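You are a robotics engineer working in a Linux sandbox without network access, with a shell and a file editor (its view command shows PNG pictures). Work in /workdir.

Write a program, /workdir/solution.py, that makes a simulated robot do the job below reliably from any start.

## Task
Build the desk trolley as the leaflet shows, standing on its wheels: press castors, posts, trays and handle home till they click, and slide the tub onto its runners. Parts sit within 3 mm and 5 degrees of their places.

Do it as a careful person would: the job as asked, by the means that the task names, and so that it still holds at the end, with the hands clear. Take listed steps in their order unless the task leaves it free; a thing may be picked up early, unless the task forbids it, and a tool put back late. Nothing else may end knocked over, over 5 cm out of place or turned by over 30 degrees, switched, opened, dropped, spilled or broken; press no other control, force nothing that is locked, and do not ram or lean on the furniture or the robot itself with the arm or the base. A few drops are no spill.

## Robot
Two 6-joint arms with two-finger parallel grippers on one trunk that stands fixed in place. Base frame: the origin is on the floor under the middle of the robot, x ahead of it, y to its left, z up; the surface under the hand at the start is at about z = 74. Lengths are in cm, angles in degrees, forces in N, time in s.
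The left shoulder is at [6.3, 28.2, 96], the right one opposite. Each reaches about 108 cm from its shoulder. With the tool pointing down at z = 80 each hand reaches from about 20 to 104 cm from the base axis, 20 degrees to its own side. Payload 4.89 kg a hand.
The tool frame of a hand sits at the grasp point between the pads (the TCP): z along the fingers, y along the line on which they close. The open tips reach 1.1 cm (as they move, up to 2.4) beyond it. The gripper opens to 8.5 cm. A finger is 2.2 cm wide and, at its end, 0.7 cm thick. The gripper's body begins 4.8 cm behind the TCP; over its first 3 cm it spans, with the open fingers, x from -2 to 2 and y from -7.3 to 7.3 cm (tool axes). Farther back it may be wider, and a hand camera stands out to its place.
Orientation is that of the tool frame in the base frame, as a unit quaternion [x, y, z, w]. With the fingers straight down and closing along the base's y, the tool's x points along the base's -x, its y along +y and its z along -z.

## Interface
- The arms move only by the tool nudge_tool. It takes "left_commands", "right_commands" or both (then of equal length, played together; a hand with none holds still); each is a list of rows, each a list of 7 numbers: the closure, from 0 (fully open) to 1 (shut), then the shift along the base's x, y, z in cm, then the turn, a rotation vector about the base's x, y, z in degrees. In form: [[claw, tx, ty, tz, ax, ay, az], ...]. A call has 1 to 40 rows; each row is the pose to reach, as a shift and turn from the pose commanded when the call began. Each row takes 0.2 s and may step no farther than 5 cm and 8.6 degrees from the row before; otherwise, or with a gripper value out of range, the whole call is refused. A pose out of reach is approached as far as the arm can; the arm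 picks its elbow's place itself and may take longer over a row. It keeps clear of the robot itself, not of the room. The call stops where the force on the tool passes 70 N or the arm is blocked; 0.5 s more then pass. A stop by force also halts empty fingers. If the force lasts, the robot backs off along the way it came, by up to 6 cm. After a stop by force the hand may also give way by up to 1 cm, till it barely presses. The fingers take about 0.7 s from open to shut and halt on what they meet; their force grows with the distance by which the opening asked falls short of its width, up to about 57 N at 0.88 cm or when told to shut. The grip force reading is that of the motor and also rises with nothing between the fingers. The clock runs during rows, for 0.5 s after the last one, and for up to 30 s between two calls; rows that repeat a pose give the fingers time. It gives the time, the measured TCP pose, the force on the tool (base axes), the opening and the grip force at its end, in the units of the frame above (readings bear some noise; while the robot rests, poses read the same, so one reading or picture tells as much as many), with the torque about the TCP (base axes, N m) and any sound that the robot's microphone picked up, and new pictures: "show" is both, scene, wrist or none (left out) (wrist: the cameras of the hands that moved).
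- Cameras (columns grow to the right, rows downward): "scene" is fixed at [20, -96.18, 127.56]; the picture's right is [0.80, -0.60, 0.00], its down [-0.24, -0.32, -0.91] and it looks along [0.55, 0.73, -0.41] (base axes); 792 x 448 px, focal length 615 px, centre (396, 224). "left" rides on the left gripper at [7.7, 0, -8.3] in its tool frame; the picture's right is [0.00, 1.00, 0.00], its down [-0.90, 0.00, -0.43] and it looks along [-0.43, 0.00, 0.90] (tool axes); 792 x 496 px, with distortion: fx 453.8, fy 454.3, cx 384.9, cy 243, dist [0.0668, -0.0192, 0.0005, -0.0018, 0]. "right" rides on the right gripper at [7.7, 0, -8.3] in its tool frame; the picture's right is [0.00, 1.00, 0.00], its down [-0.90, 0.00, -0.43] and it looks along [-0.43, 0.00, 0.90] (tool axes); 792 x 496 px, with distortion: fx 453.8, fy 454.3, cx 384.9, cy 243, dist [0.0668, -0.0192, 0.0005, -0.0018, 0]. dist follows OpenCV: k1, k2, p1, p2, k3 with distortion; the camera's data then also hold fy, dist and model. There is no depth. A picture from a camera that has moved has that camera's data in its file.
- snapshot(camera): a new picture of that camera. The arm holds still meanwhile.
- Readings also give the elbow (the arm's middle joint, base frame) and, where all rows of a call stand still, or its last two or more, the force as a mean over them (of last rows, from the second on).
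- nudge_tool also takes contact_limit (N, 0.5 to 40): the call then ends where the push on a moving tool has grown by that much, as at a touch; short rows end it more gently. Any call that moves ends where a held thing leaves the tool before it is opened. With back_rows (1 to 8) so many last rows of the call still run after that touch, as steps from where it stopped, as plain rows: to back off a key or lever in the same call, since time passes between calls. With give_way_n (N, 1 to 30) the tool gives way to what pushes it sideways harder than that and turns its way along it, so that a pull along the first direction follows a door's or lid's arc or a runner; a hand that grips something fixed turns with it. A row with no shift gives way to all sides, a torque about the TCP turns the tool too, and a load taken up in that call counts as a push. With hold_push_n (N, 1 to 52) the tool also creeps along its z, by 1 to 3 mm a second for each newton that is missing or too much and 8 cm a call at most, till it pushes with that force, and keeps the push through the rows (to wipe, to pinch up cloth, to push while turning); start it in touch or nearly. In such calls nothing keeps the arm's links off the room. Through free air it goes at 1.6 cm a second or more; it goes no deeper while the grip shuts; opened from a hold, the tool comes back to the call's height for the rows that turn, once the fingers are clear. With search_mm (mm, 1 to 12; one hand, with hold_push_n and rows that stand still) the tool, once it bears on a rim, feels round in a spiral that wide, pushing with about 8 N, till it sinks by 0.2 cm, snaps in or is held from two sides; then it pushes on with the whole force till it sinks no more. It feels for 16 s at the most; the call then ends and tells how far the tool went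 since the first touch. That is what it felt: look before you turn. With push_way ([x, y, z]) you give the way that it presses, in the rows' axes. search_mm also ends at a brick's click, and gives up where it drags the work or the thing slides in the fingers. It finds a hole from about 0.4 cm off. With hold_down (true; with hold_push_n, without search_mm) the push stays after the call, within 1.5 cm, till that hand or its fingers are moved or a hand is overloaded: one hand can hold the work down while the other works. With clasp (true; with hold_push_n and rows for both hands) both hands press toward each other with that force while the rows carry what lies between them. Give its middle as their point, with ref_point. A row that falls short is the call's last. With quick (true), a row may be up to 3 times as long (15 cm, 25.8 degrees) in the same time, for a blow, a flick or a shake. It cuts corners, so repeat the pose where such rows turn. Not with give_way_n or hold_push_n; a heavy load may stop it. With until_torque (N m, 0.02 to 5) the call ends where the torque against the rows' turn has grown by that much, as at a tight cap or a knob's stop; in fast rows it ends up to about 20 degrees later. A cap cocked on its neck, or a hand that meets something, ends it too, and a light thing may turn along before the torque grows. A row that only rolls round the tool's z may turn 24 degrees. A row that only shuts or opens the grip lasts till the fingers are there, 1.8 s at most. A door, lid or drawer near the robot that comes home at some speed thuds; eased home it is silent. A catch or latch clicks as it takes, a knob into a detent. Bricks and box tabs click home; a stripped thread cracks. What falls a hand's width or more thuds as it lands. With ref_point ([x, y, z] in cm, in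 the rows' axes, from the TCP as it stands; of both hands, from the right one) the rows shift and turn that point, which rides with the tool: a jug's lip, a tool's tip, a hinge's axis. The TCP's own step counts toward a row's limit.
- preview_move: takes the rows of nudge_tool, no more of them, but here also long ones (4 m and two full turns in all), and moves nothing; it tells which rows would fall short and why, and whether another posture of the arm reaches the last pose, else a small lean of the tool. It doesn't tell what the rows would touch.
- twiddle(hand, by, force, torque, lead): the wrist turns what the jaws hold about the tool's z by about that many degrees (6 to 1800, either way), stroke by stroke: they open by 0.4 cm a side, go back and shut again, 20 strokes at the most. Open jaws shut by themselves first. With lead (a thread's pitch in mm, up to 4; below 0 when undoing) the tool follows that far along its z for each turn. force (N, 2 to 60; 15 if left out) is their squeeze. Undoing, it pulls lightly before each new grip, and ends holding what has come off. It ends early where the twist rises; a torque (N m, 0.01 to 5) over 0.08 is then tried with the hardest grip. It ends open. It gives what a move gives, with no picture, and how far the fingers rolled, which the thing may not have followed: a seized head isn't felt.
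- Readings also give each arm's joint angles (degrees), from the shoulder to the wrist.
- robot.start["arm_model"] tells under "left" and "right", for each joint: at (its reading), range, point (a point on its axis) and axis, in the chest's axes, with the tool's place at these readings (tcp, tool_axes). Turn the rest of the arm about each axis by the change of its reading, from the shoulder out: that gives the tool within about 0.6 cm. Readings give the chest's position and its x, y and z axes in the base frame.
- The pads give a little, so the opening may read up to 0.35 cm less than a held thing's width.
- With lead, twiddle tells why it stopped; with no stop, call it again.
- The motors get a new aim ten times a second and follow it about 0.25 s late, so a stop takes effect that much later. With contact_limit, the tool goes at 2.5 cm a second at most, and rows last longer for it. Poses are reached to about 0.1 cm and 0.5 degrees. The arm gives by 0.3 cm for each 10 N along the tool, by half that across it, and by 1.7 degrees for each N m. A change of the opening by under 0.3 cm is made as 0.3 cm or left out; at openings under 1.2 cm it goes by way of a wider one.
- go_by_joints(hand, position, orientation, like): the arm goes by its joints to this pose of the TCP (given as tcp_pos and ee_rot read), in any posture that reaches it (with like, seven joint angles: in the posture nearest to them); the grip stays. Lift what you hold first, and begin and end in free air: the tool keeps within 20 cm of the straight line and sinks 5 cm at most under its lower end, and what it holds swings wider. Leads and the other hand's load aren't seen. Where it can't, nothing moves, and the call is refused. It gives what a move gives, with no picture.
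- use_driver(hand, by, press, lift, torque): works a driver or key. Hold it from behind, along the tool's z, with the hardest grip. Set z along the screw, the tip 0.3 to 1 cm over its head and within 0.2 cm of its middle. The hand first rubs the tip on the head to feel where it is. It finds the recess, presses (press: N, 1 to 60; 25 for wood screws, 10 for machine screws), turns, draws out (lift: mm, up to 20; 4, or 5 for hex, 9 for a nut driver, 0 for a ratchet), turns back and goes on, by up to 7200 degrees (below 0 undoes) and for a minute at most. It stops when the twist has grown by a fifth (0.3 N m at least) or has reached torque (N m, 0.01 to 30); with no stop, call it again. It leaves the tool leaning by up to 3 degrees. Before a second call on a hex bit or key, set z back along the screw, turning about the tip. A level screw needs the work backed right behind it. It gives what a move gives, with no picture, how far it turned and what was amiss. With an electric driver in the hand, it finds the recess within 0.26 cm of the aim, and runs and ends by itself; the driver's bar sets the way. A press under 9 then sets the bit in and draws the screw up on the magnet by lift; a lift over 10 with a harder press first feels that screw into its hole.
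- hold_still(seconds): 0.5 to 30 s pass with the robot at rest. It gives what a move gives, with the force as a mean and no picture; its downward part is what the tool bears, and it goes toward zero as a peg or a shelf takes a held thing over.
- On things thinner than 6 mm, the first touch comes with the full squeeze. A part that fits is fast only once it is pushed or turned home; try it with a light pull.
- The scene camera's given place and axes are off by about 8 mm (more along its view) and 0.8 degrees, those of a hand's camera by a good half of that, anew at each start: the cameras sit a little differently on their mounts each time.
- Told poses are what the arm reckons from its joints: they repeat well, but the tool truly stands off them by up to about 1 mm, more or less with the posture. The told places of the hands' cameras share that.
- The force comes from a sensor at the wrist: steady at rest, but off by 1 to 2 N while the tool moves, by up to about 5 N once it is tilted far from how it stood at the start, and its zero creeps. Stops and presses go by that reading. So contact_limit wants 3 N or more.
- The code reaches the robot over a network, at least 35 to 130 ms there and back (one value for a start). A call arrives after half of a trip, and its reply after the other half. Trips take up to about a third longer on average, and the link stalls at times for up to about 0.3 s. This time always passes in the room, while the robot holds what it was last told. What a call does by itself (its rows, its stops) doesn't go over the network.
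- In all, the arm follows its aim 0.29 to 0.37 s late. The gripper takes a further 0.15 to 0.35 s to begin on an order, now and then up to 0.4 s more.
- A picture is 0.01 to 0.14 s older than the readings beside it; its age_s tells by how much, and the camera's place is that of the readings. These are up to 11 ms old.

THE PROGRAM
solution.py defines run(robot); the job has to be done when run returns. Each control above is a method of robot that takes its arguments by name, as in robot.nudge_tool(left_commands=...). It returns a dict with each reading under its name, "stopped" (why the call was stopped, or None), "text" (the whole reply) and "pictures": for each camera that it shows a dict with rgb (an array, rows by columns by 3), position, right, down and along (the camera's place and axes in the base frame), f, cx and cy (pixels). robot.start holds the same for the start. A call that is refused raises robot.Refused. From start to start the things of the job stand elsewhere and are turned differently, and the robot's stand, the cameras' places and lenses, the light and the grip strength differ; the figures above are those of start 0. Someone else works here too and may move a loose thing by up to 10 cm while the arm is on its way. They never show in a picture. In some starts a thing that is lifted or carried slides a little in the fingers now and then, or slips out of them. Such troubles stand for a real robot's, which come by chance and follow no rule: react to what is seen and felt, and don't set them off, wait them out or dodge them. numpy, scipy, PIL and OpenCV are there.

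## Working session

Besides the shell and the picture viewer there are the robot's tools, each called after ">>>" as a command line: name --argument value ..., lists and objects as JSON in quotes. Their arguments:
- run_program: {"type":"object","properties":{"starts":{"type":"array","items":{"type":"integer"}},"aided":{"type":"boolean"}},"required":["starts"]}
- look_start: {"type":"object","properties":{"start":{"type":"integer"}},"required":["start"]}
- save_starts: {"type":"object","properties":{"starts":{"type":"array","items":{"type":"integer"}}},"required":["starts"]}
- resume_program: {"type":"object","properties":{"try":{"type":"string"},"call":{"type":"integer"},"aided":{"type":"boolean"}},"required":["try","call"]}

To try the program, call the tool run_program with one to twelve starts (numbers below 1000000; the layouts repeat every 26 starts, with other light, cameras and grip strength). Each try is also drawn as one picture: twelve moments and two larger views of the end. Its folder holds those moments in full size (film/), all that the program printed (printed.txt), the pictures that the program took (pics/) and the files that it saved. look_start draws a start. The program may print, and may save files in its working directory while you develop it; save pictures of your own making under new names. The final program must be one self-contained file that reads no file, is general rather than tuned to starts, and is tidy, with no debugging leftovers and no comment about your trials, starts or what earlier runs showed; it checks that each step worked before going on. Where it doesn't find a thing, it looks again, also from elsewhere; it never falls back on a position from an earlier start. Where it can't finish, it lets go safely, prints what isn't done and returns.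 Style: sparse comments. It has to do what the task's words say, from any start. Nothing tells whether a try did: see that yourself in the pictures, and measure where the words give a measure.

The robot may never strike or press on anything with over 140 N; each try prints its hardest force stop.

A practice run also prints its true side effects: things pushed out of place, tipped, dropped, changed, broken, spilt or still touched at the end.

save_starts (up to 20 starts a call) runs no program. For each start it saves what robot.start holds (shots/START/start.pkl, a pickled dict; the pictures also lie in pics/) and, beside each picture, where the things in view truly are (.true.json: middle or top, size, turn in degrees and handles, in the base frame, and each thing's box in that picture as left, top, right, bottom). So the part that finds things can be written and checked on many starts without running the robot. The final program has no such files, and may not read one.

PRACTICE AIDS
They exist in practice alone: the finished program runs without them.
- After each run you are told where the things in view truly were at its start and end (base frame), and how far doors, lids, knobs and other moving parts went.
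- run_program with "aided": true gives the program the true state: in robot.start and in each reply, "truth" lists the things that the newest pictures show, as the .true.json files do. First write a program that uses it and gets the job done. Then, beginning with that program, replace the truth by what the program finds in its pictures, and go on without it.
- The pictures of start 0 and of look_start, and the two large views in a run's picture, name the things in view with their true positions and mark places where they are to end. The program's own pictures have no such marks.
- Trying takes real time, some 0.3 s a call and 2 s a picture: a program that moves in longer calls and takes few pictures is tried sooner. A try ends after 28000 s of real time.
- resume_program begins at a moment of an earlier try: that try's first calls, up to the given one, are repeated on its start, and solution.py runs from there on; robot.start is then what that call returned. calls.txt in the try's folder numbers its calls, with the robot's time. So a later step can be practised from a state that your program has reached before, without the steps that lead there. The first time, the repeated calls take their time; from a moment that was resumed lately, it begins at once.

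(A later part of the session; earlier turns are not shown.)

```bash
cd /workdir; cat src/g_*
```

```text
# ---------------------------------------------------------------- finding things

CELL = 0.4
TRUSTED = 0.4
PLAN = np.moveaxis(np.mgrid[44:128:CELL, -88:66:CELL], 0, -1)


def cells(P):
    return np.clip(np.rint((P[..., :2] - PLAN[0, 0]) / CELL), 0, np.array(PLAN.shape[:2]) - 1).astype(np.int32)


def share(views, P, colours, ignore=(), known=()):
    """For each point: in how many views it has one of the colours, and in how many it can be judged."""
    points = P.reshape(-1, 3).astype(np.float32)
    hits, seen = np.zeros((2, len(points)), np.float32)
    among = lambda kinds: np.isin(np.arange(HIDDEN + 1), kinds)
    for view in views:
        uv = view.project(points)
        inside = np.nonzero(view.within(uv))[0]
        u, v = np.rint(uv[inside]).astype(int).T
        label = view.shown()[v, u]
        for thing in known:
            outline = view.project(thing.corners(0.2))
            lo, hi = outline.min(0), outline.max(0)
            k = np.nonzero(among(thing.colours)[label] & (u > lo[0]) & (u < hi[0]) & (v > lo[1]) & (v < hi[1]))[0]
            if len(k):
                eye, Q = apply(inv(thing.T), view.eye), apply(inv(thing.T), points[inside[k]])
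                depth = np.where(among(colours)[label[k]], 3, 1)[:, None]
                label[k[thing.crate.hides(eye, eye + depth * (Q - eye), 0.2)]] = HIDDEN
        hits[inside] += among(colours)[label]
        seen[inside] += ~among((HIDDEN, *ignore))[label]
    return hits.reshape(P.shape[:-1]), seen.reshape(P.shape[:-1])


def level(height):
    return np.dstack([PLAN, np.full(PLAN.shape[:2], TABLE + height)])


def solidity(views, P, colours, ignore=(), known=()):
    hits, seen = share(views, P, colours, ignore, known)
    return (hits / (seen + 0.4)) ** 2


def open_table(table, leaflet):
    """The cells of the plan where a loose part can be."""
    x, y = np.moveaxis(PLAN, 2, 0)
    free = (x > table.edge - 0.4) & (y > table.sides[0] + 1) & (y < table.sides[1] - 1) & (x < min(table.edge + 55, 114))
    depth, side, _ = np.moveaxis(apply(inv(leaflet.T), level(1)), 2, 0)
    return free & ((depth < -0.5) | (np.abs(side) > leaflet.bounds[1][1]))


def disc(radius):
    n = int(radius / CELL)
    kernel = (np.hypot(*np.mgrid[-n:n + 1, -n:n + 1]) * CELL <= radius).astype(np.float32)
    return kernel / kernel.sum()


def peaks(values, least, spacing, most):
    values, found = values.copy(), []
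    while len(found) < most and values.max() > least:
        found.append(PLAN[np.unravel_index(values.argmax(), values.shape)])
        values[np.linalg.norm(PLAN - found[-1], axis=2) < spacing] = 0
    return found


def beyond(size, yaw):
    """For the cells round a turned rectangle: how far outside it they lie."""
    n = int((np.hypot(*size) / 2 + 2.5) / CELL)
    grid = np.moveaxis(np.mgrid[-n:n + 1, -n:n + 1], 0, -1) * CELL
    return (np.abs(grid @ turn(Z, yaw)[:2, :2]) - np.array(size) / 2).max(2)


def find_rectangles(views, size, height, colours, most, known=(), ignore=(BLACK,)):
    """Poses on the table at which a rectangle of that colour stands out from what is around it."""
    hits, seen = share(views, level(height), colours, ignore, known)
    grey = share(views, level(height), (GREY,), known=known)[0]
    inside, around = (2 * hits - seen) / (seen + 0.1), (seen - 2 * (hits + grey)) / (seen + 0.1)
    yaws, scores = np.arange(0, 180, 5), []
    for yaw in yaws:
        out = beyond(size, yaw)
        kernels = [k.astype(np.float32) / k.sum() for k in ((out < 0) & (out > -3.5), (out > 0.3) & (out < 2))]
        scores.append(cv2.filter2D(inside, -1, kernels[0]) + cv2.filter2D(around, -1, kernels[1]))
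    best, way = np.max(scores, 0), np.argmax(scores, 0)
    return [flat(*xy, TABLE, yaws[way[tuple(cells(xy))]]) for xy in peaks(best, 0.75, min(size), most)]


@functools.lru_cache(4096)
def depth_along(shape, up):
    return shape.bounds(across(up).T)[0][2]


def lowest(shape, R):
    return depth_along(shape, tuple(R[2].round(3)))


def resting(shape, T, height=0.0):
    return pose(T[:3, :3], (*T[:2, 3], TABLE + height - lowest(shape, T[:3, :3])))


def best_views(views, thing, most, others=()):
    """The views that show most of the thing, and largest."""
    P = apply(thing.T, thing.core)
    worth = [view.sees(P, others).mean() ** 2 / np.linalg.norm(view.eye - thing.middle) for view in views]
    return [views[k] for k in np.argsort(worth)[::-1][:most] if worth[k] > 0.1 * max(worth)]


def best_fit(views, thing, poses, spread, others=(), most=3):
    """Fits the thing from each of the poses, and gives the fit that agrees best with the views."""
    thing = Thing(thing.name, thing.shape, poses[0], thing.colours)
    views = best_views(views, thing, most, others)
    pivot = (thing.bounds[0] + thing.bounds[1]) / 2
    fits = [Fit(thing.shape, T, spread, thing.colours, pivot=pivot) for T in poses]
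    return max((adjust(views, [fit], COARSE, others=others) for fit in fits if views), key=lambda fit: fit.score,
               default=fits[0])


def bodies(things, but=None):
    """What may hide a thing from a camera."""
    return [thing.body for thing in things if thing is not but and thing.name not in ("table", "leaflet")]


def presence(views, thing, others=()):
    """The share of the thing that has its colour in the views."""
    P = apply(thing.T, thing.core)
    hits = seen = 0
    for view in views:
        u, v = np.rint(view.project(P[view.sees(P, others)])).astype(int).T
        label = view.label[v, u]
        hits, seen = hits + np.maximum(np.isin(label, thing.colours), 0.7 * (label == GREY)).sum(), seen + len(u)
    return hits / (seen + 0.5)


def confirm(views, thing, spread, others=(), plan=COARSE):
    """Fits the thing from where it is thought to be; tells whether it is there."""
    views, before = best_views(views, thing, 4, others), thing.T
    if views:
        fit = refit(views, thing.fit(spread, pivot=np.mean(thing.bounds, 0)), others, plan)
        thing.T = fit.T
        if fit.score > TRUSTED and presence(views, thing, others) > 0.65:
            return True
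    thing.T = before
    return False


def search(views, thing, points, xy, radius, rotations, heights, most, known):
    """Resting poses near xy that put the thing's points where the views have its colour."""
    size, middle = 0.3, points.mean(0)
    half = radius + np.linalg.norm(points - middle, axis=1).max() + 2 * size
    corner = np.array([xy[0] - half, xy[1] - half, TABLE])
    turned = (points - middle) @ rotations.transpose(0, 2, 1)
    lift = np.array([-lowest(thing.shape, R) + R[2] @ middle for R in rotations])
    turned[:, :, 2] += lift[:, None]
    count = np.ceil(np.array([2 * half, 2 * half, turned[:, :, 2].max() + max(heights)]) / size).astype(int) + 2
    voxels = corner + size * np.moveaxis(np.indices(count), 0, -1)
    views = sorted(views, key=lambda view: -view.sees(voxels[::9, ::9, 4].reshape(-1, 3)).mean())[:7]
    solid = gaussian_filter(solidity(views, voxels, thing.colours, (), known), 0.8).ravel()
    steps = np.arange(-int(radius / size), int(radius / size) + 1, 2)
    shifts = np.array(list(itertools.product(steps, steps, np.rint(np.array(heights) / size).astype(int))))
    strides = np.array([count[1] * count[2], count[2], 1])
    found = []
    for R, up, cells in zip(rotations, lift, np.rint((turned + (half, half, 0)) / size).astype(int) @ strides):
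        scores = solid[cells + (shifts @ strides)[:, None]].sum(1)
        found.append((scores.max(), pose(R, (*xy, TABLE + up) + size * shifts[scores.argmax()] - R @ middle)))
    chosen = []
    for _, T in sorted(found, key=lambda pair: -pair[0])[:150]:
        if len(chosen) < most and all(apart(T, other)[1] > 28 for other in chosen):
            chosen.append(T)
    return chosen


LYING = [0.6, 0.6, 0.02, 0.05, 0.05, 4]
UPRIGHT = [0.4, 0.4, 0.02, 0.05, 0.05, 0.01]
LOOSE = [0.6, 0.6, 0.4, 8, 8, 8]
UPSIDE_DOWN = pose(turn(X, 180))


def find_table(views):
    """The table top as far as it is blue, and the leaflet that stands on it."""
    hits, seen = share(views, level(0), (BLUE,), (BLACK,))
    blue = cv2.morphologyEx((hits > 0.6 * seen).astype(np.uint8), cv2.MORPH_OPEN, np.ones((5, 5), np.uint8)) > 0
    if blue.sum() * CELL ** 2 < 1000:
        raise Trouble("the table is not in view")
    edge = np.median(PLAN[blue.argmax(0), 0, 0][blue.any(0)]) - CELL / 2
    right, left = np.percentile(PLAN[blue][:, 1], (0.3, 99.7))
    table = Thing("table", Shape().box((edge, right - 60, TABLE - 8), (edge + 90, left + 60, TABLE), 0), np.eye(4), ())
    table.edge, table.sides = edge, (right, left)
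    covered = (hits <= 0.15 * seen).astype(np.float32)
    inside = (PLAN[..., 0] > edge + 20) & (PLAN[..., 1] > right + 20) & (PLAN[..., 1] < left - 20)
    feet = [(PLAN[-1, 0, 0], 0.0, 0.0)]
    for yaw in range(-24, 25, 2):
        kernel = (beyond((12, 40), yaw) < 0).astype(np.float32)
        full = cv2.filter2D(covered, -1, kernel / kernel.sum(), borderType=cv2.BORDER_REPLICATE)
        spots = PLAN[inside & (full > 0.985)]
        if len(spots):
            feet.append((*spots[spots[:, 0] < spots[:, 0].min() + 0.5].mean(0), yaw))
    x, y, yaw = min(feet)
    T = flat(x, y, TABLE, yaw) @ pose(turn(Y, 28), -6 * X)
    return [table, Thing("leaflet", Shape().box((0, -23, -1), (14, 23, 33), 0), T, (GREY, CREAM, BLACK))]


def tray_poses(tray, T):
    ends = [T, T @ flat(0, 0, 0, 180)][:1 + (tray.name == "top")]
    return [resting(tray.shape, T @ side) for T in ends for side in (UPSIDE_DOWN, np.eye(4))[:1 + (tray.name != "base")]]


def find_trays(views, trays, known=(), spread=LYING, most_views=3):
    """Gives each tray the outline that it fits best."""
    spots = find_rectangles(views, (20.9, 13.9), 2.2, (CREAM,), len(trays) + 1, known)
    others = bodies(known)
    fits = [[best_fit(views, tray, tray_poses(tray, T), spread, others, most_views) for T in spots] for tray in trays]
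    for choice in sorted(itertools.permutations(range(len(spots)), len(trays)),
                         key=lambda choice: -sum(row[k].score for row, k in zip(fits, choice)))[:1]:
        return [row[k] for row, k in zip(fits, choice)]
    return []


def find_tub(views, tub, known):
    fits = [best_fit(views, tub, [resting(tub.shape, T @ flat(0, 0, 0, yaw) @ side) for yaw in (0, 90)
                                  for side in (np.eye(4), UPSIDE_DOWN)], LYING, bodies(known))
            for T in find_rectangles(views, (12.6, 12.6), 3.5, (CREAM,), 2, known)]
    return max(fits, key=lambda fit: fit.score, default=None)


BLOCKS = ((20.0, 10.4, 1.8), (11.5, 11.1, 1.6), (15.5, 5.0, 1.8))


def find_block(views, size, known):
    """One of the wooden holders that the small parts came in, as a list."""
    x, y, z = size
    for T in find_rectangles(views, (x, y), z, (WOOD,), 1, known, (BLACK, CREAM)):
        block = Thing("holder", Shape().box((-x / 2, -y / 2, 0), (x / 2, y / 2, z)), T, (WOOD,))
        block.T = best_fit(views, block, [T, T @ flat(0, 0, 0, 90)][:1 + (x < 1.3 * y)], LYING, bodies(known), 5).T
        block.size = size
        return [block]
    return []


def find_racked_posts(views, rack, known):
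    holes = [apply(rack.T, (x, y, BLOCKS[0][2])) for x in (-7.5, -2.5, 2.5, 7.5) for y in (-2.7, 2.7)]
    posts = [Thing("post", post_shape(), pose(None, hole)) for hole in holes]
    posts = [post for post in posts if presence(views, post, bodies(known)) > 0.6]
    return [post for post in posts if confirm(views, post, UPRIGHT, bodies(known + posts, post))]


def spun(axes, step):
    return np.array([turn(Z, yaw) @ R for yaw in range(0, 360, step) for R in axes])


HALF_HANDLE = np.array([(0, 5.7, -0.7), (0, 5.7, 0.2), *LEG, (2.37, 2.8, 4.71), (2.37, 0.9, 4.71)])
SEARCHES = {
    "handle": (np.vstack([HALF_HANDLE, HALF_HANDLE @ MIRROR]),
               spun([turn(X, roll) @ turn(Y, tilt) for tilt in range(-135, 91, 15) for roll in (-14, 0, 14)], 10)),
    "post": (np.arange(-0.7, 8.3, 0.8)[:, None] * Z, spun([turn(Y, tilt) for tilt in (0, 70, 90, 110)], 10))}


def fit_loose(views, thing, xy, known):
    """The pose of a small part that lies near xy, on the table or on something low."""
    points, rotations = SEARCHES[thing.name]
    poses = search(views, thing, points, xy, 3.6, rotations, (0, 0.9, 1.7, 2.6), 5, known)
    return best_fit(views, thing, poses, LOOSE, bodies(known), 4)


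def cream_spots(views, known, free):
    solid = free * np.maximum.reduce([solidity(views, level(z), (CREAM,), (), known) for z in (0.9, 2.2, 3.6, 6.3)])
    return peaks(cv2.filter2D((solid > 0.4) * solid, -1, disc(6)), 0.015, 8, 3)


def find_slender(views, thing, known, free):
    """The handle, or a post that lies about."""
    fits = []
    for xy in cream_spots(views, known, free):
        fits.append(fit_loose(views, thing, xy, known))
        if fits[-1].score > 0.55:
            break
    return max(fits, key=lambda fit: fit.score, default=None)


DARK, LIGHT, STEEL = range(3)
AGREEMENT = np.array([[-0.5, -1.0, -0.7, -1.0, 1.0, -0.3, 0.0],
                      [0.3, -0.7, 0.5, 0.0, -1.0, 1.0, 0.0],
                      [0.7, -0.6, 0.4, 0.0, -1.0, 1.0, 0.0]], np.float32)


def castor_skin():
    """Points on a castor, with their normals (none on the stem), colours and weights."""
    rows = [(z * Z, 0 * Z, STEEL, 2.0) for z in (-0.9, -0.6, -0.3, 0.15)] + [(z * Z, 0 * Z, DARK, 2.0) for z in (0.6, 0.9)]
    for side, k in itertools.product((Y, -Y), range(12)):
        out = turn(Y, 30 * k) @ X
        rows += [(AXLE + 1.33 * side + 1.19 * out, side, LIGHT, 1.5), (AXLE + side + 1.45 * out, out, DARK, 1.0)]
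    return [np.array(column) for column in zip(*rows)]


SKIN = castor_skin()
CASTOR_RESTS = spun([turn(Y, tilt) for tilt in (52.3, 0, -85)] + [turn(X, tilt) for tilt in (-90, -66, 66, 90)], 10)


def castor_at(R, centre):
    return pose(R, centre - R @ AXLE)


def castor_likeness(views, rotations, centres, others):
    """For each rotation at each wheel centre: how well a castor's dark and light parts agree with the views."""
    points, normals, kinds, weights = SKIN
    out, N = (k @ rotations.transpose(0, 2, 1) for k in (points - AXLE, normals))
    middle = centres.mean(0, keepdims=True)
    total, count = np.zeros((len(rotations), len(centres))), np.full(len(centres), 0.5)
    for view in views:
        toward = unit(view.eye - middle[0])
        clear = (out @ toward > 0) | (np.linalg.norm(np.cross(out, toward), axis=2) > 1.8)
        facing = (weights * np.where(normals.any(1), np.clip(1.3 * N @ toward - 0.2, 0, 1), clear)).astype(np.float32)
        seen = np.nonzero(view.sees(centres + 1.5 * toward, others))[0]
        worth = np.pad(AGREEMENT[:, view.shown()], ((0, 0), (200, 200), (200, 200)))
        pixels = lambda uv: np.rint(uv).astype(int) @ (1, worth.shape[2])
        offsets = pixels((view.project(middle + out.reshape(-1, 3)) - view.project(middle)).clip(-199, 199))
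        at = pixels(view.project(centres[seen]).clip(0, view.size - 1) + 200)
        for k, (offset, weight) in enumerate(zip(offsets.reshape(facing.shape) + kinds * worth[0].size, facing)):
            total[k, seen] += weight[weight > 0] @ worth.ravel()[offset[weight > 0, None] + at]
        count[seen] += 1
    heights = np.array([R[2] @ AXLE - lowest(castor_shape(), R) for R in rotations])
    return total / count / 25 - 3 * np.maximum(TABLE + heights[:, None] - 0.2 - centres[:, 2], 0)


def sharing_wheel(T):
    """The ways in which a castor can rest with its wheel just so."""
    found = [T]
    for R in CASTOR_RESTS:
        along = R[:, 1] @ T[:3, 1]
        if abs(along) > 0.985:
            rival = castor_at(align(R[:, 1], np.sign(along) * T[:3, 1]) @ R, apply(T, AXLE))
            if all(apart(rival, other)[1] > 7 for other in found):
                found.append(rival)
    return np.array(found)


def fit_castor(views, xy, free, others, taken):
    """The castor that lies or stands near xy, clear of those taken."""
    castor = Thing("castor", castor_shape(), castor_at(np.eye(3), np.array([*xy, TABLE + 2.5])), (BLACK, GREY))
    views = best_views(views, castor, 5, others)
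    steps = np.arange(-1.75, 1.8, 0.25)
    centres = np.array(list(itertools.product(steps, steps, np.arange(1.35, 4.4, 0.3)))) + (*xy, TABLE)
    hits = sum(share(views, centres + 0.7 * way, castor.colours)[0] for way in (X, Y, Z, -X, -Y, -Z))
    hits *= free[tuple(cells(centres).T)]
    for other in taken:
        hits[other.distance(centres) < 0.9] = 0
    if not hits.any():
        return None
    centres = centres[np.argsort(-hits)[:min(800, (hits >= 0.7 * hits.max()).sum())]]
    scores, chosen = castor_likeness(views, CASTOR_RESTS, centres, others), []
    for k in np.argsort(-scores.max(1))[:80]:
        T = castor_at(CASTOR_RESTS[k], centres[scores[k].argmax()])
        if len(chosen) < 5 and all(apart(T, other)[1] > 25 for other in chosen):
            chosen.append(T)
    fit = castor.fit([0.4, 0.4, 0.2, 6, 6, 8], pivot=AXLE)
    tried = lambda T, plan: adjust(views, [fit.at(T)], plan, others=others)
    likeness = lambda T: castor_likeness(views, T[None, :3, :3], apply(T, [AXLE]), others).item()
    merit = lambda fit: fit.evidence + 40 * likeness(fit.T) - 12 * (fit.T[2, 0] > 0.9)
    best = max((tried(T, plan) for T in chosen for plan in (COARSE[2:], CLOSE)), key=merit)
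    rivals = sharing_wheel(best.T)
    scores = castor_likeness(views, rivals[:, :3, :3], apply(best.T, [AXLE]), others)[:, 0]
    best = max([best] + [tried(T, FINE) for T in rivals[np.argsort(-scores)[:8]]], key=merit)
    twin = best.T @ swung(np.eye(4), turn(AXLE + 0.3 * Z, 180), AXLE)
    return max((refit(views, fit.at(T), others, COARSE[2:]) for T in (best.T, twin)), key=merit)


def dark_spots(views, known, free, most):
    solid = [solidity(views, level(z), (BLACK,), (GREY,), known) for z in (1.6, 3.3, 4.3)]
    return peaks(free * np.maximum.reduce([cv2.filter2D(k, -1, disc(1.3)) for k in solid]), 0.2, 2.2, most)


def find_castors(views, known, free, most):
    taken = [thing for thing in known if thing.name in ("castor", "wheel")]
    found, doubtful = [], []
    clear = lambda xy, gap: all(math.dist(xy[:2], other.middle[:2]) > gap for other in found)
    for xy in dark_spots(views, known, free, most + 4):
        if len(found) < most and clear(xy, 1.8):
            fit = fit_castor(views, xy, free, bodies(known + found), taken + found)
            if fit and fit.score > TRUSTED:
                (found if fit.score > 0.6 else doubtful).append(Thing("castor", castor_shape(), fit.T, fit.colours))
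    for castor in doubtful:
        if len(found) < most and clear(castor.middle, 2.4):
            found.append(castor)
    return found
```

```bash
cd /workdir; cat src/h_*
```

```text
# ---------------------------------------------------------------- taking stock

KIT = {"castor": 4, "post": 8, "shelf": 1, "top": 1, "handle": 1, "tub": 1}
SHAPES = {"castor": castor_shape(), "post": post_shape(), "shelf": tray_shape("shelf"), "top": tray_shape("top"),
          "handle": handle_shape(), "tub": tub_shape()}
SWIVEL = Shape().rod(0 * Z, (WHEELS_HIGH - STUB - 0.1) * Z, 2.4, 0, (0, 0))
STANDING = [0.5, 0.5, 0.08, 0.1, 0.1, 2]


def new_part(name, T=None):
    return Thing(name, SHAPES[name], T, (BLACK, GREY) if name == "castor" else (CREAM,))


class Looker(Mover):
    """Keeps track of the loose parts, and of the trolley, whose axes are those of its base."""

    def __init__(self, robot):
        super().__init__(robot)
        self.trolley = Thing("base", tray_shape("base"))
        self.wanted = dict(KIT)
        self.table = self.leaflet = None
        self.holders, self.wheel_seats = [], []
        self.scatter, self.calibrated = 0.0, False

    def parts(self, *names):
        return [thing for thing in self.things if thing.name in (names or KIT)]

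    @property
    def upright(self):
        return self.trolley.T[2, 2] > 0

    def levelled(self, T):
        """The trolley's pose as it must be on the table: on its wheels, or on its rim."""
        level = flat(*T[:2, 3], TABLE + WHEELS_HIGH, heading(T[:3, 0]))
        return level if T[2, 2] > 0 else shifted(level, (RIM - WHEELS_HIGH) * Z) @ UPSIDE_DOWN

    def sweep(self):
        """Pictures of the whole table from above; from a little elsewhere each further time."""
        views, scatter, self.scatter = [], self.scatter, 3.0
        for arm, ys in ((self.right, (-8, -32, -56)), (self.left, (-6, 14, 34))):
            self.park(self.other(arm))
            self.spread(arm, OPEN)
            for x, y, pitch in [(70, y, 4) for y in ys] + [(97, y, 24) for y in ys[::-1]]:
                point = (x, y, TABLE) + scatter * self.random.uniform(-1, 1, 3)
                poses = [self.drawn_in(arm, sighting(point, distance, 0.5 * arm.bearing(point), pitch))
                         for distance in (44, 49, 54)]
                free = self.clearance(arm, poses) > 1.5
                if free.any():
                    self.travel(arm, poses[int(free.argmax())])
                    views.append(self.look(arm))
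        return views

    def circle(self, arm, point):
        """Pictures of one spot from many sides, with the hand rolled both ways."""
        views = []
        for distance, yaw, pitch, roll in ((30, 0, 15, 0), (29, 0, 20, 85), (27, 40, 42, 0), (23, 0, 40, 0),
                                           (27, -40, 42, 0), (29, 0, 20, -85), (25, 0, 0, 0)):
            poses = [sighting(point, distance + back, arm.bearing(point) + yaw, pitch + more, roll)
                     for back in (0, 4, 8) for more in (0, 8, 16, 24)]
            free = self.clearance(arm, poses) > 1.5
            if free.any():
                self.travel(arm, poses[int(free.argmax())])
                views.append(self.look(arm))
        return views

    def calibrate(self):
        """Finds how the hand cameras sit on their mounts, from pictures of the trays."""
        room = Thing("room", Shape().box((45, -95, 60), (130, 70, 86), 0).box((90, -50, 60), (130, 35, 90), 0)
                     .box((96, -50, 60), (130, 35, 102), 0), np.eye(4))
        self.things, self.holders = [room], []
        for arm in self.arms:
            arm.camera = Camera()
        trays = [self.trolley, new_part("shelf"), new_part("top")]
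        wide = self.sweep()
        found = find_trays(wide, trays, (), [0.6, 0.6, 0.8, 0.05, 0.05, 4], 1)
        if not found:
            raise Trouble("the three trays are not in view")
        for tray, fit in zip(trays, found):
            tray.T = resting(tray.shape, fit.T)
        room.reshape(Shape().box((45, -95, 60), (130, 70, 85), 0))
        self.things = [room, find_table(wide)[1]]
        close = []
        for arm in (self.left, self.right):
            self.park(self.other(arm))
            close += self.circle(arm, self.trolley.middle)
        self.align_cameras(trays, wide, close)
        self.table, self.leaflet = find_table(wide)
        self.things = [self.table, self.leaflet, self.trolley]
        self.take_stock(wide + close)
        self.calibrated = True

    def align_cameras(self, trays, wide, close):
        mounts = [Mount(arm.camera) for arm in self.arms]
        fits = [tray.fit([1, 1, 0.02, 0.05, 0.05, 3]) for tray in trays]
        for fit, tray in zip(fits, trays):
            fit.views = wide + close if tray is self.trolley else best_views(wide, tray, 4)
        adjust(wide + close, fits, ((30, True), (22, True)) + COARSE + FINE[2:], mounts)
        for fit, tray in zip(fits, trays):
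            tray.T = fit.T
        if fits[0].score < TRUSTED:
            raise Trouble("the cameras don't agree on the base")

    def find_trolley(self, views):
        trolley = self.trolley
        trolley.T = self.levelled(trolley.T)
        others = bodies(self.things, trolley)
        if confirm(views, trolley, STANDING, others):
            return
        tiers = 2 - self.wanted["shelf"] - self.wanted["top"]
        sides = [np.eye(4)] * (not self.wanted["castor"]) + [UPSIDE_DOWN] * (self.wanted["post"] == KIT["post"])
        fits = []
        for side in sides:
            height = self.levelled(side)[2, 3] - TABLE + (2.2 + TIER * tiers) * (side[2, 2] > 0)
            for T in find_rectangles(views, (20.9, 13.9), height, (CREAM,), 3, self.parts("shelf", "top", "tub")):
                poses = [self.levelled(T @ flat(0, 0, 0, yaw) @ side) for yaw in (0, 180)]
                poses.sort(key=lambda T: apart(T, trolley.T)[1])
                fits.append(best_fit(views, trolley, poses[:1 + (tiers == 2)], LYING, others))
        fits = [fit for fit in fits if fit.score > TRUSTED]
        if not fits:
            raise Trouble("the trolley is not in view")
        trolley.T = max(fits, key=lambda fit: fit.score - apart(fit.T, trolley.T)[0] / 100).T

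    def take_stock(self, views):
        """Checks the things that are known against the views, and seeks the parts that are missing."""
        for thing in self.holders + self.parts():
            if thing.name == "castor" or not confirm(views, thing, LYING, bodies(self.things, thing)):
                self.things.remove(thing)
        self.holders = [thing for thing in self.holders if thing in self.things]
        self.find_trolley(views)
        missing = lambda name: self.wanted[name] - len(self.parts(name))
        known = lambda: self.things[1:]
        trays = [new_part(name) for name in ("shelf", "top") if missing(name)]
        for tray, fit in zip(trays, find_trays(views, trays, known()) if trays else ()):
            self.note(tray.name, fit)
        if missing("tub"):
            self.note("tub", find_tub(views, new_part("tub"), known()))
        for size in BLOCKS:
            if all(holder.size != size for holder in self.holders):
                found = find_block(views, size, known())
                self.holders += found
                self.things += found
                if found and size == BLOCKS[0]:
                    self.things += find_racked_posts(views, found[0], known())[:max(missing("post"), 0)]
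        free = open_table(self.table, self.leaflet)
        for name in ("handle", "post"):
            while missing(name) > 0 and self.note(name, find_slender(views, new_part(name), known(), free)):
                pass
            if missing(name) > 0:
                self.seek(name, cream_spots(views, known(), free))
        if missing("castor") > 0:
            self.things += find_castors(views, known() + self.wheels(), free, missing("castor"))
        if missing("castor") > 0:
            self.seek("castor", dark_spots(views, known() + self.wheels(), free, 3))

    def seek(self, name, spots):
        """Looks from close by at spots that have the colour of a missing part."""
        for xy in spots:
            if len(self.parts(name)) < self.wanted[name]:
                R, shape = turn(Y, 90), SHAPES[name]
                self.things.append(new_part(name, resting(shape, pose(R, (*xy, 0) - R @ shape.middle))))
                try:
                    self.inspect(self.things[-1])
                except Trouble:
                    self.things.pop()

    def wheels(self):
        return [Thing("wheel", SWIVEL, self.trolley.T @ seat, (BLACK, GREY)) for seat in self.wheel_seats]

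    def note(self, name, fit):
        if fit and fit.score > TRUSTED:
            self.things.append(new_part(name, fit.T))
            return True

    def watch(self, arm, P, but=None, eyes=(), pitches=(38, 52, 64, 75), distances=(23, 29, 36)):
        """A picture with the points in sight, taken from another side than the eyes."""
        centre = P.mean(0)
        poses = np.array([sighting(centre, distance, arm.bearing(centre) + yaw, pitch)
                          for distance in distances for pitch in pitches for yaw in range(-105, 106, 15)])
        lenses = (poses @ LENS)[:, :3, 3]
        cost = arm.strain(poses) + np.linalg.norm(lenses - centre, axis=1) / 20
        cost += np.linalg.norm(poses[:, :3, 3] - arm.T[:3, 3], axis=1) / 80
        for eye in eyes:
            cost += 1.5 * (unit(lenses - centre) @ unit(eye - centre)) ** 2
        other = self.other(arm)
        things = self.around(arm, [] if other.grasp else [other])
        screens = [(inv(thing.T), thing) for thing in things if thing is not but and thing is not self.table]
        queue = [(cost[k], False, k) for k in np.nonzero(np.isfinite(cost))[0]]
        heapq.heapify(queue)
        tries = 0
        while queue and tries < 6:
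            value, judged, k = heapq.heappop(queue)
            if not judged:
                hidden = np.zeros(len(P), bool)
                for back, thing in screens:
                    eye, Q = apply(back, lenses[k]), apply(back, P)
                    if thing.crate.hides(eye, Q).any():
                        hidden |= thing.shape.hides(eye, Q)
                heapq.heappush(queue, (value + 3 * hidden.mean(), True, k))
            elif self.clearance(arm, poses[[k]], things, care=4)[0] > 3:
                tries += 1
                if self.route(arm, poses[k], things)[0]:
                    self.travel(arm, poses[k])
                    return self.look(arm)
        raise Trouble("there is no free place to look from")

    def nearer(self, thing):
        return min(self.arms, key=lambda arm: math.dist(arm.shoulder, thing.middle))

    def inspect(self, thing):
        """Finds from close by how a small part lies."""
        racked = thing.name == "post" and thing.T[2, 2] > 0.99 and abs(thing.T[2, 3] - TABLE - BLOCKS[0][2]) < 0.3
        if racked or thing.name not in ("castor", *SEARCHES):
            return
        arm, views = self.nearer(thing), []
        for pitches in ((10, 25, 40), (45, 58), (45, 58)):
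            views.append(self.watch(arm, apply(thing.T, thing.core), thing, [view.eye for view in views], pitches,
                                    (19, 24, 31) if thing.name == "castor" else (23, 29, 36)))
        rest = [other for other in self.things[1:] if other is not thing]
        if thing.name == "castor":
            return self.inspect_castors(views, thing)
        if not confirm(views, thing, LOOSE, bodies(rest)):
            thing.T = fit_loose(views, thing, thing.middle[:2], rest).T
            if not confirm(views, thing, LOOSE, bodies(rest), FINE):
                raise Trouble(f"the {thing.name} is not where it was")

    def inspect_castors(self, views, first):
        """Finds a castor afresh, and with it those that lie close by."""
        off = lambda castor, spot=first.middle: math.dist(castor.middle, spot)
        near = sorted((castor for castor in self.parts("castor") if off(castor) < 6), key=off)
        known = [thing for thing in self.things[1:] if thing not in near] + self.wheels()
        free = open_table(self.table, self.leaflet) & (np.linalg.norm(PLAN - first.middle[:2], axis=2) < 7)
        found = find_castors(views, known, free, len(near))
        if not found:
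            raise Trouble("the castor is not where it was")
        unseen = sorted(near, key=lambda old: min(off(new, old.middle) for new in found))[len(found):]
        for old, new in zip([castor for castor in near if castor not in unseen], sorted(found, key=off)):
            old.T = new.T
        if first in unseen:
            raise Trouble("the castor is not where it was")

    def locate_trolley(self, arm):
        corners = apply(self.levelled(self.trolley.T), CORNERS)
        self.find_trolley([self.watch(arm, corners, self.trolley, pitches=(15, 28, 40), distances=(29, 34, 40))])
```

```bash
cd /workdir; cat src/i_*
```

```text
# ---------------------------------------------------------------- taking hold

class Grasp:
    """A tool pose in a part's axes. A castor held by its wheel swings, so it has other such poses later."""

    def __init__(self, T, width, opening, cost=0.0, later=None):
        self.T, self.width, self.opening, self.cost = T, width, opening, cost
        self.swings, self.later = bool(later), later or [(0.0, T)]
        self.back = 6.0

    def run_up(self, T):
        return [backed(T, share * self.back) for share in (0, 0.25, 0.5, 1)]


def jaws(point, closing, lean, depth, way=-Z):
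    """The tool pose that has the point between its pads, depth beyond the TCP."""
    R = frame(way, closing) @ turn(Y, -lean)
    return pose(R, point - depth * R[:, 2])


def fan(point, closing, leans, depths, width, opening, cost=0.0, way=-Z, fussy=1 / 60):
    """Grasps that share a closing line; the first lean and depth are the best."""
    return [Grasp(jaws(point, side * closing, lean, depth, way), width, opening,
                  cost + fussy * abs(lean - leans[0]) + 0.4 * abs(depth - depths[0]))
            for side in (1, -1) for lean in leans for depth in depths]


def castor_grasps():
    grasps = []
    for side, depth, opening in itertools.product((Y, -Y), (1.3, 1.8, 2.3), (4.2, 3.4)):
        later = [(abs(lean - 25) / 80, jaws(AXLE, side, lean, depth)) for lean in (25, 10, 40, -10, -25)]
        grasps += [Grasp(jaws(AXLE, side, lean, depth), WHEEL_WIDTH, opening, 0.6 * depth - 0.4 * opening + 0.9, later)
                   for lean in range(0, 360, 12)]
    leans = [side * lean for lean in range(35, 126, 10) for side in (1, -1)]
    grasps += fan(AXLE + 0.05 * X, X, leans, (1.2, 1.7, 2.2), 3.1, 4.6, 1.0, fussy=0)
    for z, spin in itertools.product((0, -0.5), (0, 65, 90, 115)):
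        grasps += fan(z * Z, turn(Z, spin) @ Y, leans, (1.6, 1.9), 1.45, 2.4, 1.5, fussy=0)
    return grasps


def post_grasps():
    return [grasp for spin in range(0, 180, 15) for below, cost in ((1.2, 0), (2.6, 0.5))
            for grasp in fan((POST - below) * Z, turn(Z, spin) @ Y, (30, 20, 40, 50, 58), (0, 0.8, 1.6, 2.3), 2.0, 3.6, cost)]


def wall_grasps(point, closing, cost=0.0):
    return fan(np.array(point), closing, (10, -5, 25, -20, 35, -35, 45), (1.7, 2.1, 2.5), WALL, 3.0, cost, fussy=1 / 120)


def tray_grasps():
    long = [((x, k * (WALL_Y - WALL / 2), 1.4), Y, abs(x) / 15) for k in (1, -1) for x in (-5, -2.5, 0, 2.5, 5)]
    short = [((k * (WALL_X - WALL / 2), y, 1.4), X, 1.0) for k in (1, -1) for y in (-1.5, 0, 1.5)]
    return [grasp for spot in long + short for grasp in wall_grasps(*spot)]


def bar_grasps(rolls, leans, places, depths):
    return [grasp for roll in rolls for y in places
            for grasp in fan(BAR + y * Y, turn(Y, roll) @ X, leans, depths, 1.58, 3.4, abs(y) / 8, turn(Y, roll) @ -Z, 1 / 120)]


def leg_grasps():
    """By one leg of the handle, which leaves its bar to the other hand."""
    return [grasp for side in (np.eye(3), MIRROR) for spot, width in ((LEG[0] - 0.6 * Z, 2.02), ((LEG[1] + LEG[2]) / 2, 1.6))
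            for grasp in fan(spot @ side, Y, range(0, 360, 15), (1.0, 1.4, 1.7, 2.1), width, 3.4, 2 - width, fussy=0)]


def base_grasps():
    """Over the floor and the rim of a long side, from beside it."""
    grasps = [grasp for k in (1, -1) for x in (0, 2, -2)
              for grasp in fan(np.array([x, k * (WALL_Y - 1.5), RIM / 2]), Z, (0, 6, -6, 12, -12, 24, -24), (1.2, 1.7),
                               2.55, 4.6, abs(x) / 5, -k * Y)]
    for grasp in grasps:
        grasp.back = 3.6
    return grasps


def touches(point, width, way=-Z):
    """The fingertips a little above a point, ready to press it."""
    return [Grasp(jaws(point - (0.7 + 1.1 * abs(np.sin(np.radians(lean)))) * way, turn(Z, spin) @ Y, lean, fingertip(width), way),
                  width, width, abs(lean) / 25) for spin in range(0, 360, 15) for lean in (0, 8, 16, 25)]


def nudges(way):
    """Tool poses with the open fingertips at the tub's wall, to push it that way."""
    for lean, side in itertools.product(np.radians((40, 50, 30)), (-X, X)):
        cos, sin = np.cos(lean), np.sin(lean)
        yield jaws(1.4 * Z - TUB_WALL * way - 1.1 * (cos * way + sin * Z), side * way[1], 0, fingertip(4.5), sin * way - cos * Z)


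GRASPS = {"castor": castor_grasps(), "post": post_grasps(), "shelf": tray_grasps(), "top": tray_grasps(),
          "handle": leg_grasps(), "base": base_grasps(),
          "tub": [grasp for k in (1, -1) for x in (0, 2, -2) for grasp in wall_grasps((x, k * 5.9, 2.4), Y, abs(x) / 6)]}


def slant(poses):
    """A cost for tools that don't point down."""
    return (np.degrees(np.arccos(np.clip(-poses[:, 2, 2], -1, 1))) / 60) ** 2


Plan = collections.namedtuple("Plan", "cost arm grasp hold goal")


class Handler(Looker):
    """Takes things up and puts them down."""

    def choose(self, thing, grasps, goals=None, arms=None, extra=(), skip=(), held=False):
        """The easiest free grasp with which the thing can be set into one of the goals, given as (cost, pose)."""
        known = {}

        def tightness(arm, grasp, T, placing):
            key = arm, grasp.opening, placing, (T.round(3) + 0.0).tobytes()
            if key not in known:
                things = self.around(arm, [self.other(arm), thing, *skip]) + list(extra)
                poses = grasp.run_up(T)
                room = self.clearance(arm, poses[:1], things, grasp.opening, 1.0)[0]
                if room > 0:
                    room = self.clearance(arm, poses + [shifted(T, up * Z) for up in (1.5, 4)], things, grasp.opening, 1.0).min()
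                if room > 0 and not placing:
                    room = min(room, self.clearance(arm, poses, [thing], grasp.opening, 1.0).min())
                known[key] = np.inf if room < 0.17 else 2 * max(0.6 - room, 0)
            return known[key]

        picks = thing.T @ np.array([grasp.T for grasp in grasps])
        options = []
        for arm in arms or self.arms:
            first = np.array([grasp.cost for grasp in grasps]) + (0 if held else arm.strain(picks) + slant(picks))
            options += [(cost, arm, k) for k, cost in enumerate(first) if cost < 5]
        best = Plan(np.inf, None, None, None, None)
        for cost, arm, k in sorted(options, key=lambda option: option[0]):
            if cost >= best.cost:
                break
            grasp, ends = grasps[k], [(0.0, grasps[k].T, None)]
            if goals:
                ends = [(a + b, hold, j) for a, hold in grasp.later for j, (b, _) in enumerate(goals)]
                tools = np.array([goals[j][1] @ hold for _, hold, j in ends])
                more = np.array([end[0] for end in ends]) + arm.strain(tools) + slant(tools)
                ends = [(more[n], *ends[n][1:]) for n in np.argsort(more) if cost + more[n] < best.cost]
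            if ends and not held:
                cost += tightness(arm, grasp, picks[k], False)
            for more, hold, j in ends:
                if cost + more >= best.cost:
                    break
                total = cost + more + (tightness(arm, grasp, goals[j][1] @ hold, True) if goals else 0)
                if total < best.cost:
                    best = Plan(total, arm, grasp, hold, j)
        return best if best.arm else None

    def approach(self, arm, thing, grasp, spread):
        """Brings the open fingers round the thing, after a last look at it."""
        self.spread(arm, grasp.opening)
        self.make_way(arm, [backed(thing.T @ grasp.T, by) for by in (-3, 0, 3)])
        self.travel(arm, backed(thing.T @ grasp.T, grasp.back))
        if not confirm([self.look(arm)], thing, spread, bodies(self.things, thing)):
            raise Trouble(f"the {thing.name} is not where it was")
        other = self.other(arm)
        if other.load is thing:
            other.hold = inv(other.T) @ thing.T
        T = thing.T @ grasp.T
        if self.clearance(arm, grasp.run_up(T), width=grasp.opening, care=1).min() < 0:
            raise Trouble(f"there is no room for the fingers at the {thing.name}")
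        if self.settle(arm, backed(T, min(4, grasp.back))):
            self.slide(arm, T, 0.8, 6)
        if apart(arm.T, T)[0] > 0.3:
            self.slide(arm, backed(T, grasp.back))
            raise Trouble(f"the fingers didn't get to the {thing.name}")

    def seize(self, arm, thing, grasp, spread):
        self.approach(arm, thing, grasp, spread)
        self.close(arm, thing, grasp)

    def close(self, arm, thing, grasp):
        arm.grasp = grasp
        self.spread(arm, 0)
        if abs(arm.width - grasp.width) > 0.2 + 0.06 * grasp.width:
            self.let_go(arm)
            raise Trouble(f"the fingers missed the {thing.name}")

    def take(self, arm, thing, grasp):
        spread = [0.3, 0.3, 0.1, 1, 1, 3] if thing.name == "castor" or self.other(arm).load else [0.4, 0.4, 0.08, 0.3, 0.3, 2]
        self.seize(arm, thing, grasp, spread)
        arm.load, arm.hold, arm.held_width = thing, inv(arm.T) @ thing.T, arm.width
        arm.lay = thing.T[:3, :3]

    def pick(self, arm, thing, grasp):
        self.take(arm, thing, grasp)
        self.shift(arm, 4 * Z, 1.5)

    def let_go(self, arm):
        grasp, arm.grasp, arm.load = arm.grasp, None, None
        self.spread(arm, grasp.opening)
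        ways = [backed(arm.aim, 6), shifted(arm.aim, 6 * Z), shifted(backed(arm.aim, 4), 4 * Z)]
        rooms = [self.clearance(arm, course(arm.side, arm.aim, T, 1.0), width=arm.gap).min() for T in ways]
        self.slide(arm, ways[int(np.argmax(np.array(rooms) + (0.2, 0, 0)))], 2.0)

    def set_down(self, arm, T):
        """Lowers the load to that pose, or till it touches, and lets go."""
        goal = T @ inv(arm.hold)
        self.travel(arm, shifted(goal, 3.5 * Z))
        self.slide(arm, goal, 0.35, 5)
        self.relax(arm)
        arm.load.T = T
        self.let_go(arm)

    def elbow_room(self, things):
        """For each cell of the plan: how far it is from the things and from the table's edges."""
        free = (open_table(self.table, self.leaflet) & (PLAN[..., 0] > self.table.edge + 2)).astype(np.uint8)
        free = cv2.dilate(free, np.ones((1, 11), np.uint8))
        for thing in things:
            cv2.fillConvexPoly(free, cv2.convexHull(cells(thing.corners())[:, ::-1].copy()), 0)
        return CELL * cv2.distanceTransform(free, cv2.DIST_L2, 5)

    def put_aside(self, arm, avoid=(), serves=None):
        """Lays the load on a free spot of the table, the way that it lay before."""
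        thing = arm.load
        room = self.elbow_room([other for other in self.things[2:] if other is not thing] + list(avoid))
        spots = PLAN[::4, ::4][room[::4, ::4] > 2]
        poses, costs = [], []
        for yaw in range(-165, 181, 15):
            R = turn(Z, yaw) @ arm.lay
            T = np.tile(resting(thing.shape, pose(R, -R @ np.mean(thing.bounds, 0))), (len(spots), 1, 1))
            balls = filling(thing.shape, 0.8)
            under = apply(T[0], balls[:, :3])[:, :2] + spots[:, None]
            gap = (room[tuple(np.moveaxis(cells(under), 2, 0))] - balls[:, 3]).min(1)
            T[:, :2, 3] += spots
            tools = T @ inv(arm.hold)
            cost = arm.strain(tools) + slant(tools) + np.linalg.norm(spots - thing.middle[:2], axis=1) / 40 + abs(yaw) / 300
            poses += list(T[gap > 0.8])
            costs += list((cost + np.maximum(4.5 - gap, 0) ** 2 / 5)[gap > 0.8])
        grasp = Grasp(inv(arm.hold), arm.grasp.width, arm.grasp.opening)
        tried, free = [], []
        for k in np.argsort(costs)[:np.isfinite(costs).sum()]:
            T = poses[k]
            if len(tried) < 60 and all(far > 6 or bent > 20 for far, bent in (apart(T, other) for other in tried)):
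                tried.append(T)
                if self.choose(thing, [grasp], [(0.0, shifted(T, 0.4 * Z))], [arm], held=True):
                    free.append(T)
                    if not serves or serves(T):
                        return self.set_down(arm, T)
        if not free:
            raise Trouble(f"there is no free spot for the {thing.name}")
        self.set_down(arm, free[0])

    def hand_over(self, giver, grasps, goals=None):
        """Passes the load to the other hand, in a grasp that serves one of the goals."""
        taker, thing = self.other(giver), giver.load
        giving, balls = Thing("hand", hand_shape(3.4), inv(giver.hold)), filling(hand_shape(3.4), 0.3)
        fits = lambda grasp: min((giving.distance(apply(T, balls[:, :3]), 3) - balls[:, 3]).min() for T in grasp.run_up(grasp.T))
        plans = [self.choose(thing, [grasp], goals, [taker], held=True) for grasp in grasps if grasp.cost < 0.4 and fits(grasp) > 1]
        places = np.tile(np.eye(4), (20000, 1, 1))
        places[:, :3, :3] = Rotation.random(len(places), self.random).as_matrix()
        places[:, :3, 3] = self.random.uniform((self.table.edge + 10, -45, 84), (self.table.edge + 22, 30, 112), (len(places), 3))
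        gives = places @ inv(giver.hold)
        first = giver.strain(gives) + slant(gives) + (places[:, 2, 3] - TABLE) / 20
        rest, free = self.around(giver, [taker, thing]), first < 4
        for by in (0, 6):
            free[free] = self.clearance(giver, gives[free] @ pose(None, -by * Z), rest) > 2.5
        places, gives, first = places[free], gives[free], first[free]
        options = []
        for plan in filter(None, plans):
            takes = places @ plan.grasp.T
            cost = first + plan.cost + taker.strain(takes) + slant(takes)
            options += [(cost[k], k, plan) for k in np.argsort(cost)[:150] if np.isfinite(cost[k])]
        for _, k, plan in sorted(options, key=lambda option: option[0])[:1500]:
            give, take = giver.grasp.run_up(gives[k]), plan.grasp.run_up(places[k] @ plan.grasp.T)
            if (self.clearance(taker, take, rest, 3.4).min() > 2.5
                    and self.clearance(taker, take, giver.things(give[0], 3.4), 3.4).min() > 0.8
                    and self.clearance(giver, give, taker.things(take[0], 3.4), 3.4).min() > 0.8):
                break
        else:
            raise Trouble(f"there is no room to pass the {thing.name} on")
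        self.travel(giver, gives[k])
        self.measure(giver)
        self.take(taker, thing, plan.grasp)
        taker.lay = giver.lay
        self.let_go(giver)
        return plan

    def measure(self, arm, spots=(), helps=1):
        """Finds afresh how the load sits in the hand and, with spots on it to watch, where the trolley stands."""
        helper, thing = self.other(arm), arm.load
        P = apply(thing.T, thing.core[::1 + len(thing.core) // 12])
        P = np.vstack([P, *itertools.islice(itertools.cycle(spots), len(P) // 2)])
        self.pause()
        views = [self.look(arm)]
        if helps == 1:
            views.append(self.watch(helper, P, thing, [views[0].eye]))
        for _ in range(helps if helps > 1 else 0):
            views.append(self.watch(helper, P, thing, [view.eye for view in views[1:]], (64, 75, 84)))
        swings = arm.grasp.swings
        if swings:
            thing.T = thing.T @ about_axle(arm.swing)
        pivot = AXLE if swings else apply(inv(arm.hold), 1.2 * Z)
        fit = thing.fit([0.3, 0.06, 0.3, 2.5, 8 if swings else 4, 1.5], axes=arm.T[:3, :3], pivot=pivot)
        if len(spots):
            self.trolley.T = self.levelled(self.trolley.T)
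            others = bodies([other for other in self.things if other is not thing], self.trolley)
            fits = register(views, [fit, self.trolley.fit(STANDING)], others)
        else:
            fits = [refit(views, fit, bodies(self.things, thing))]
        if min(fit.score for fit in fits) < TRUSTED:
            raise Trouble(f"the {thing.name} or the trolley is not where it was")
        for body, fit in zip((thing, self.trolley), fits):
            body.T = fit.T
        if swings:
            arm.swing = np.degrees(np.arctan2(-thing.T[2, 0], thing.T[2, 2]))
            thing.T = thing.T @ about_axle(-arm.swing)
        arm.hold = inv(arm.T) @ thing.T
```

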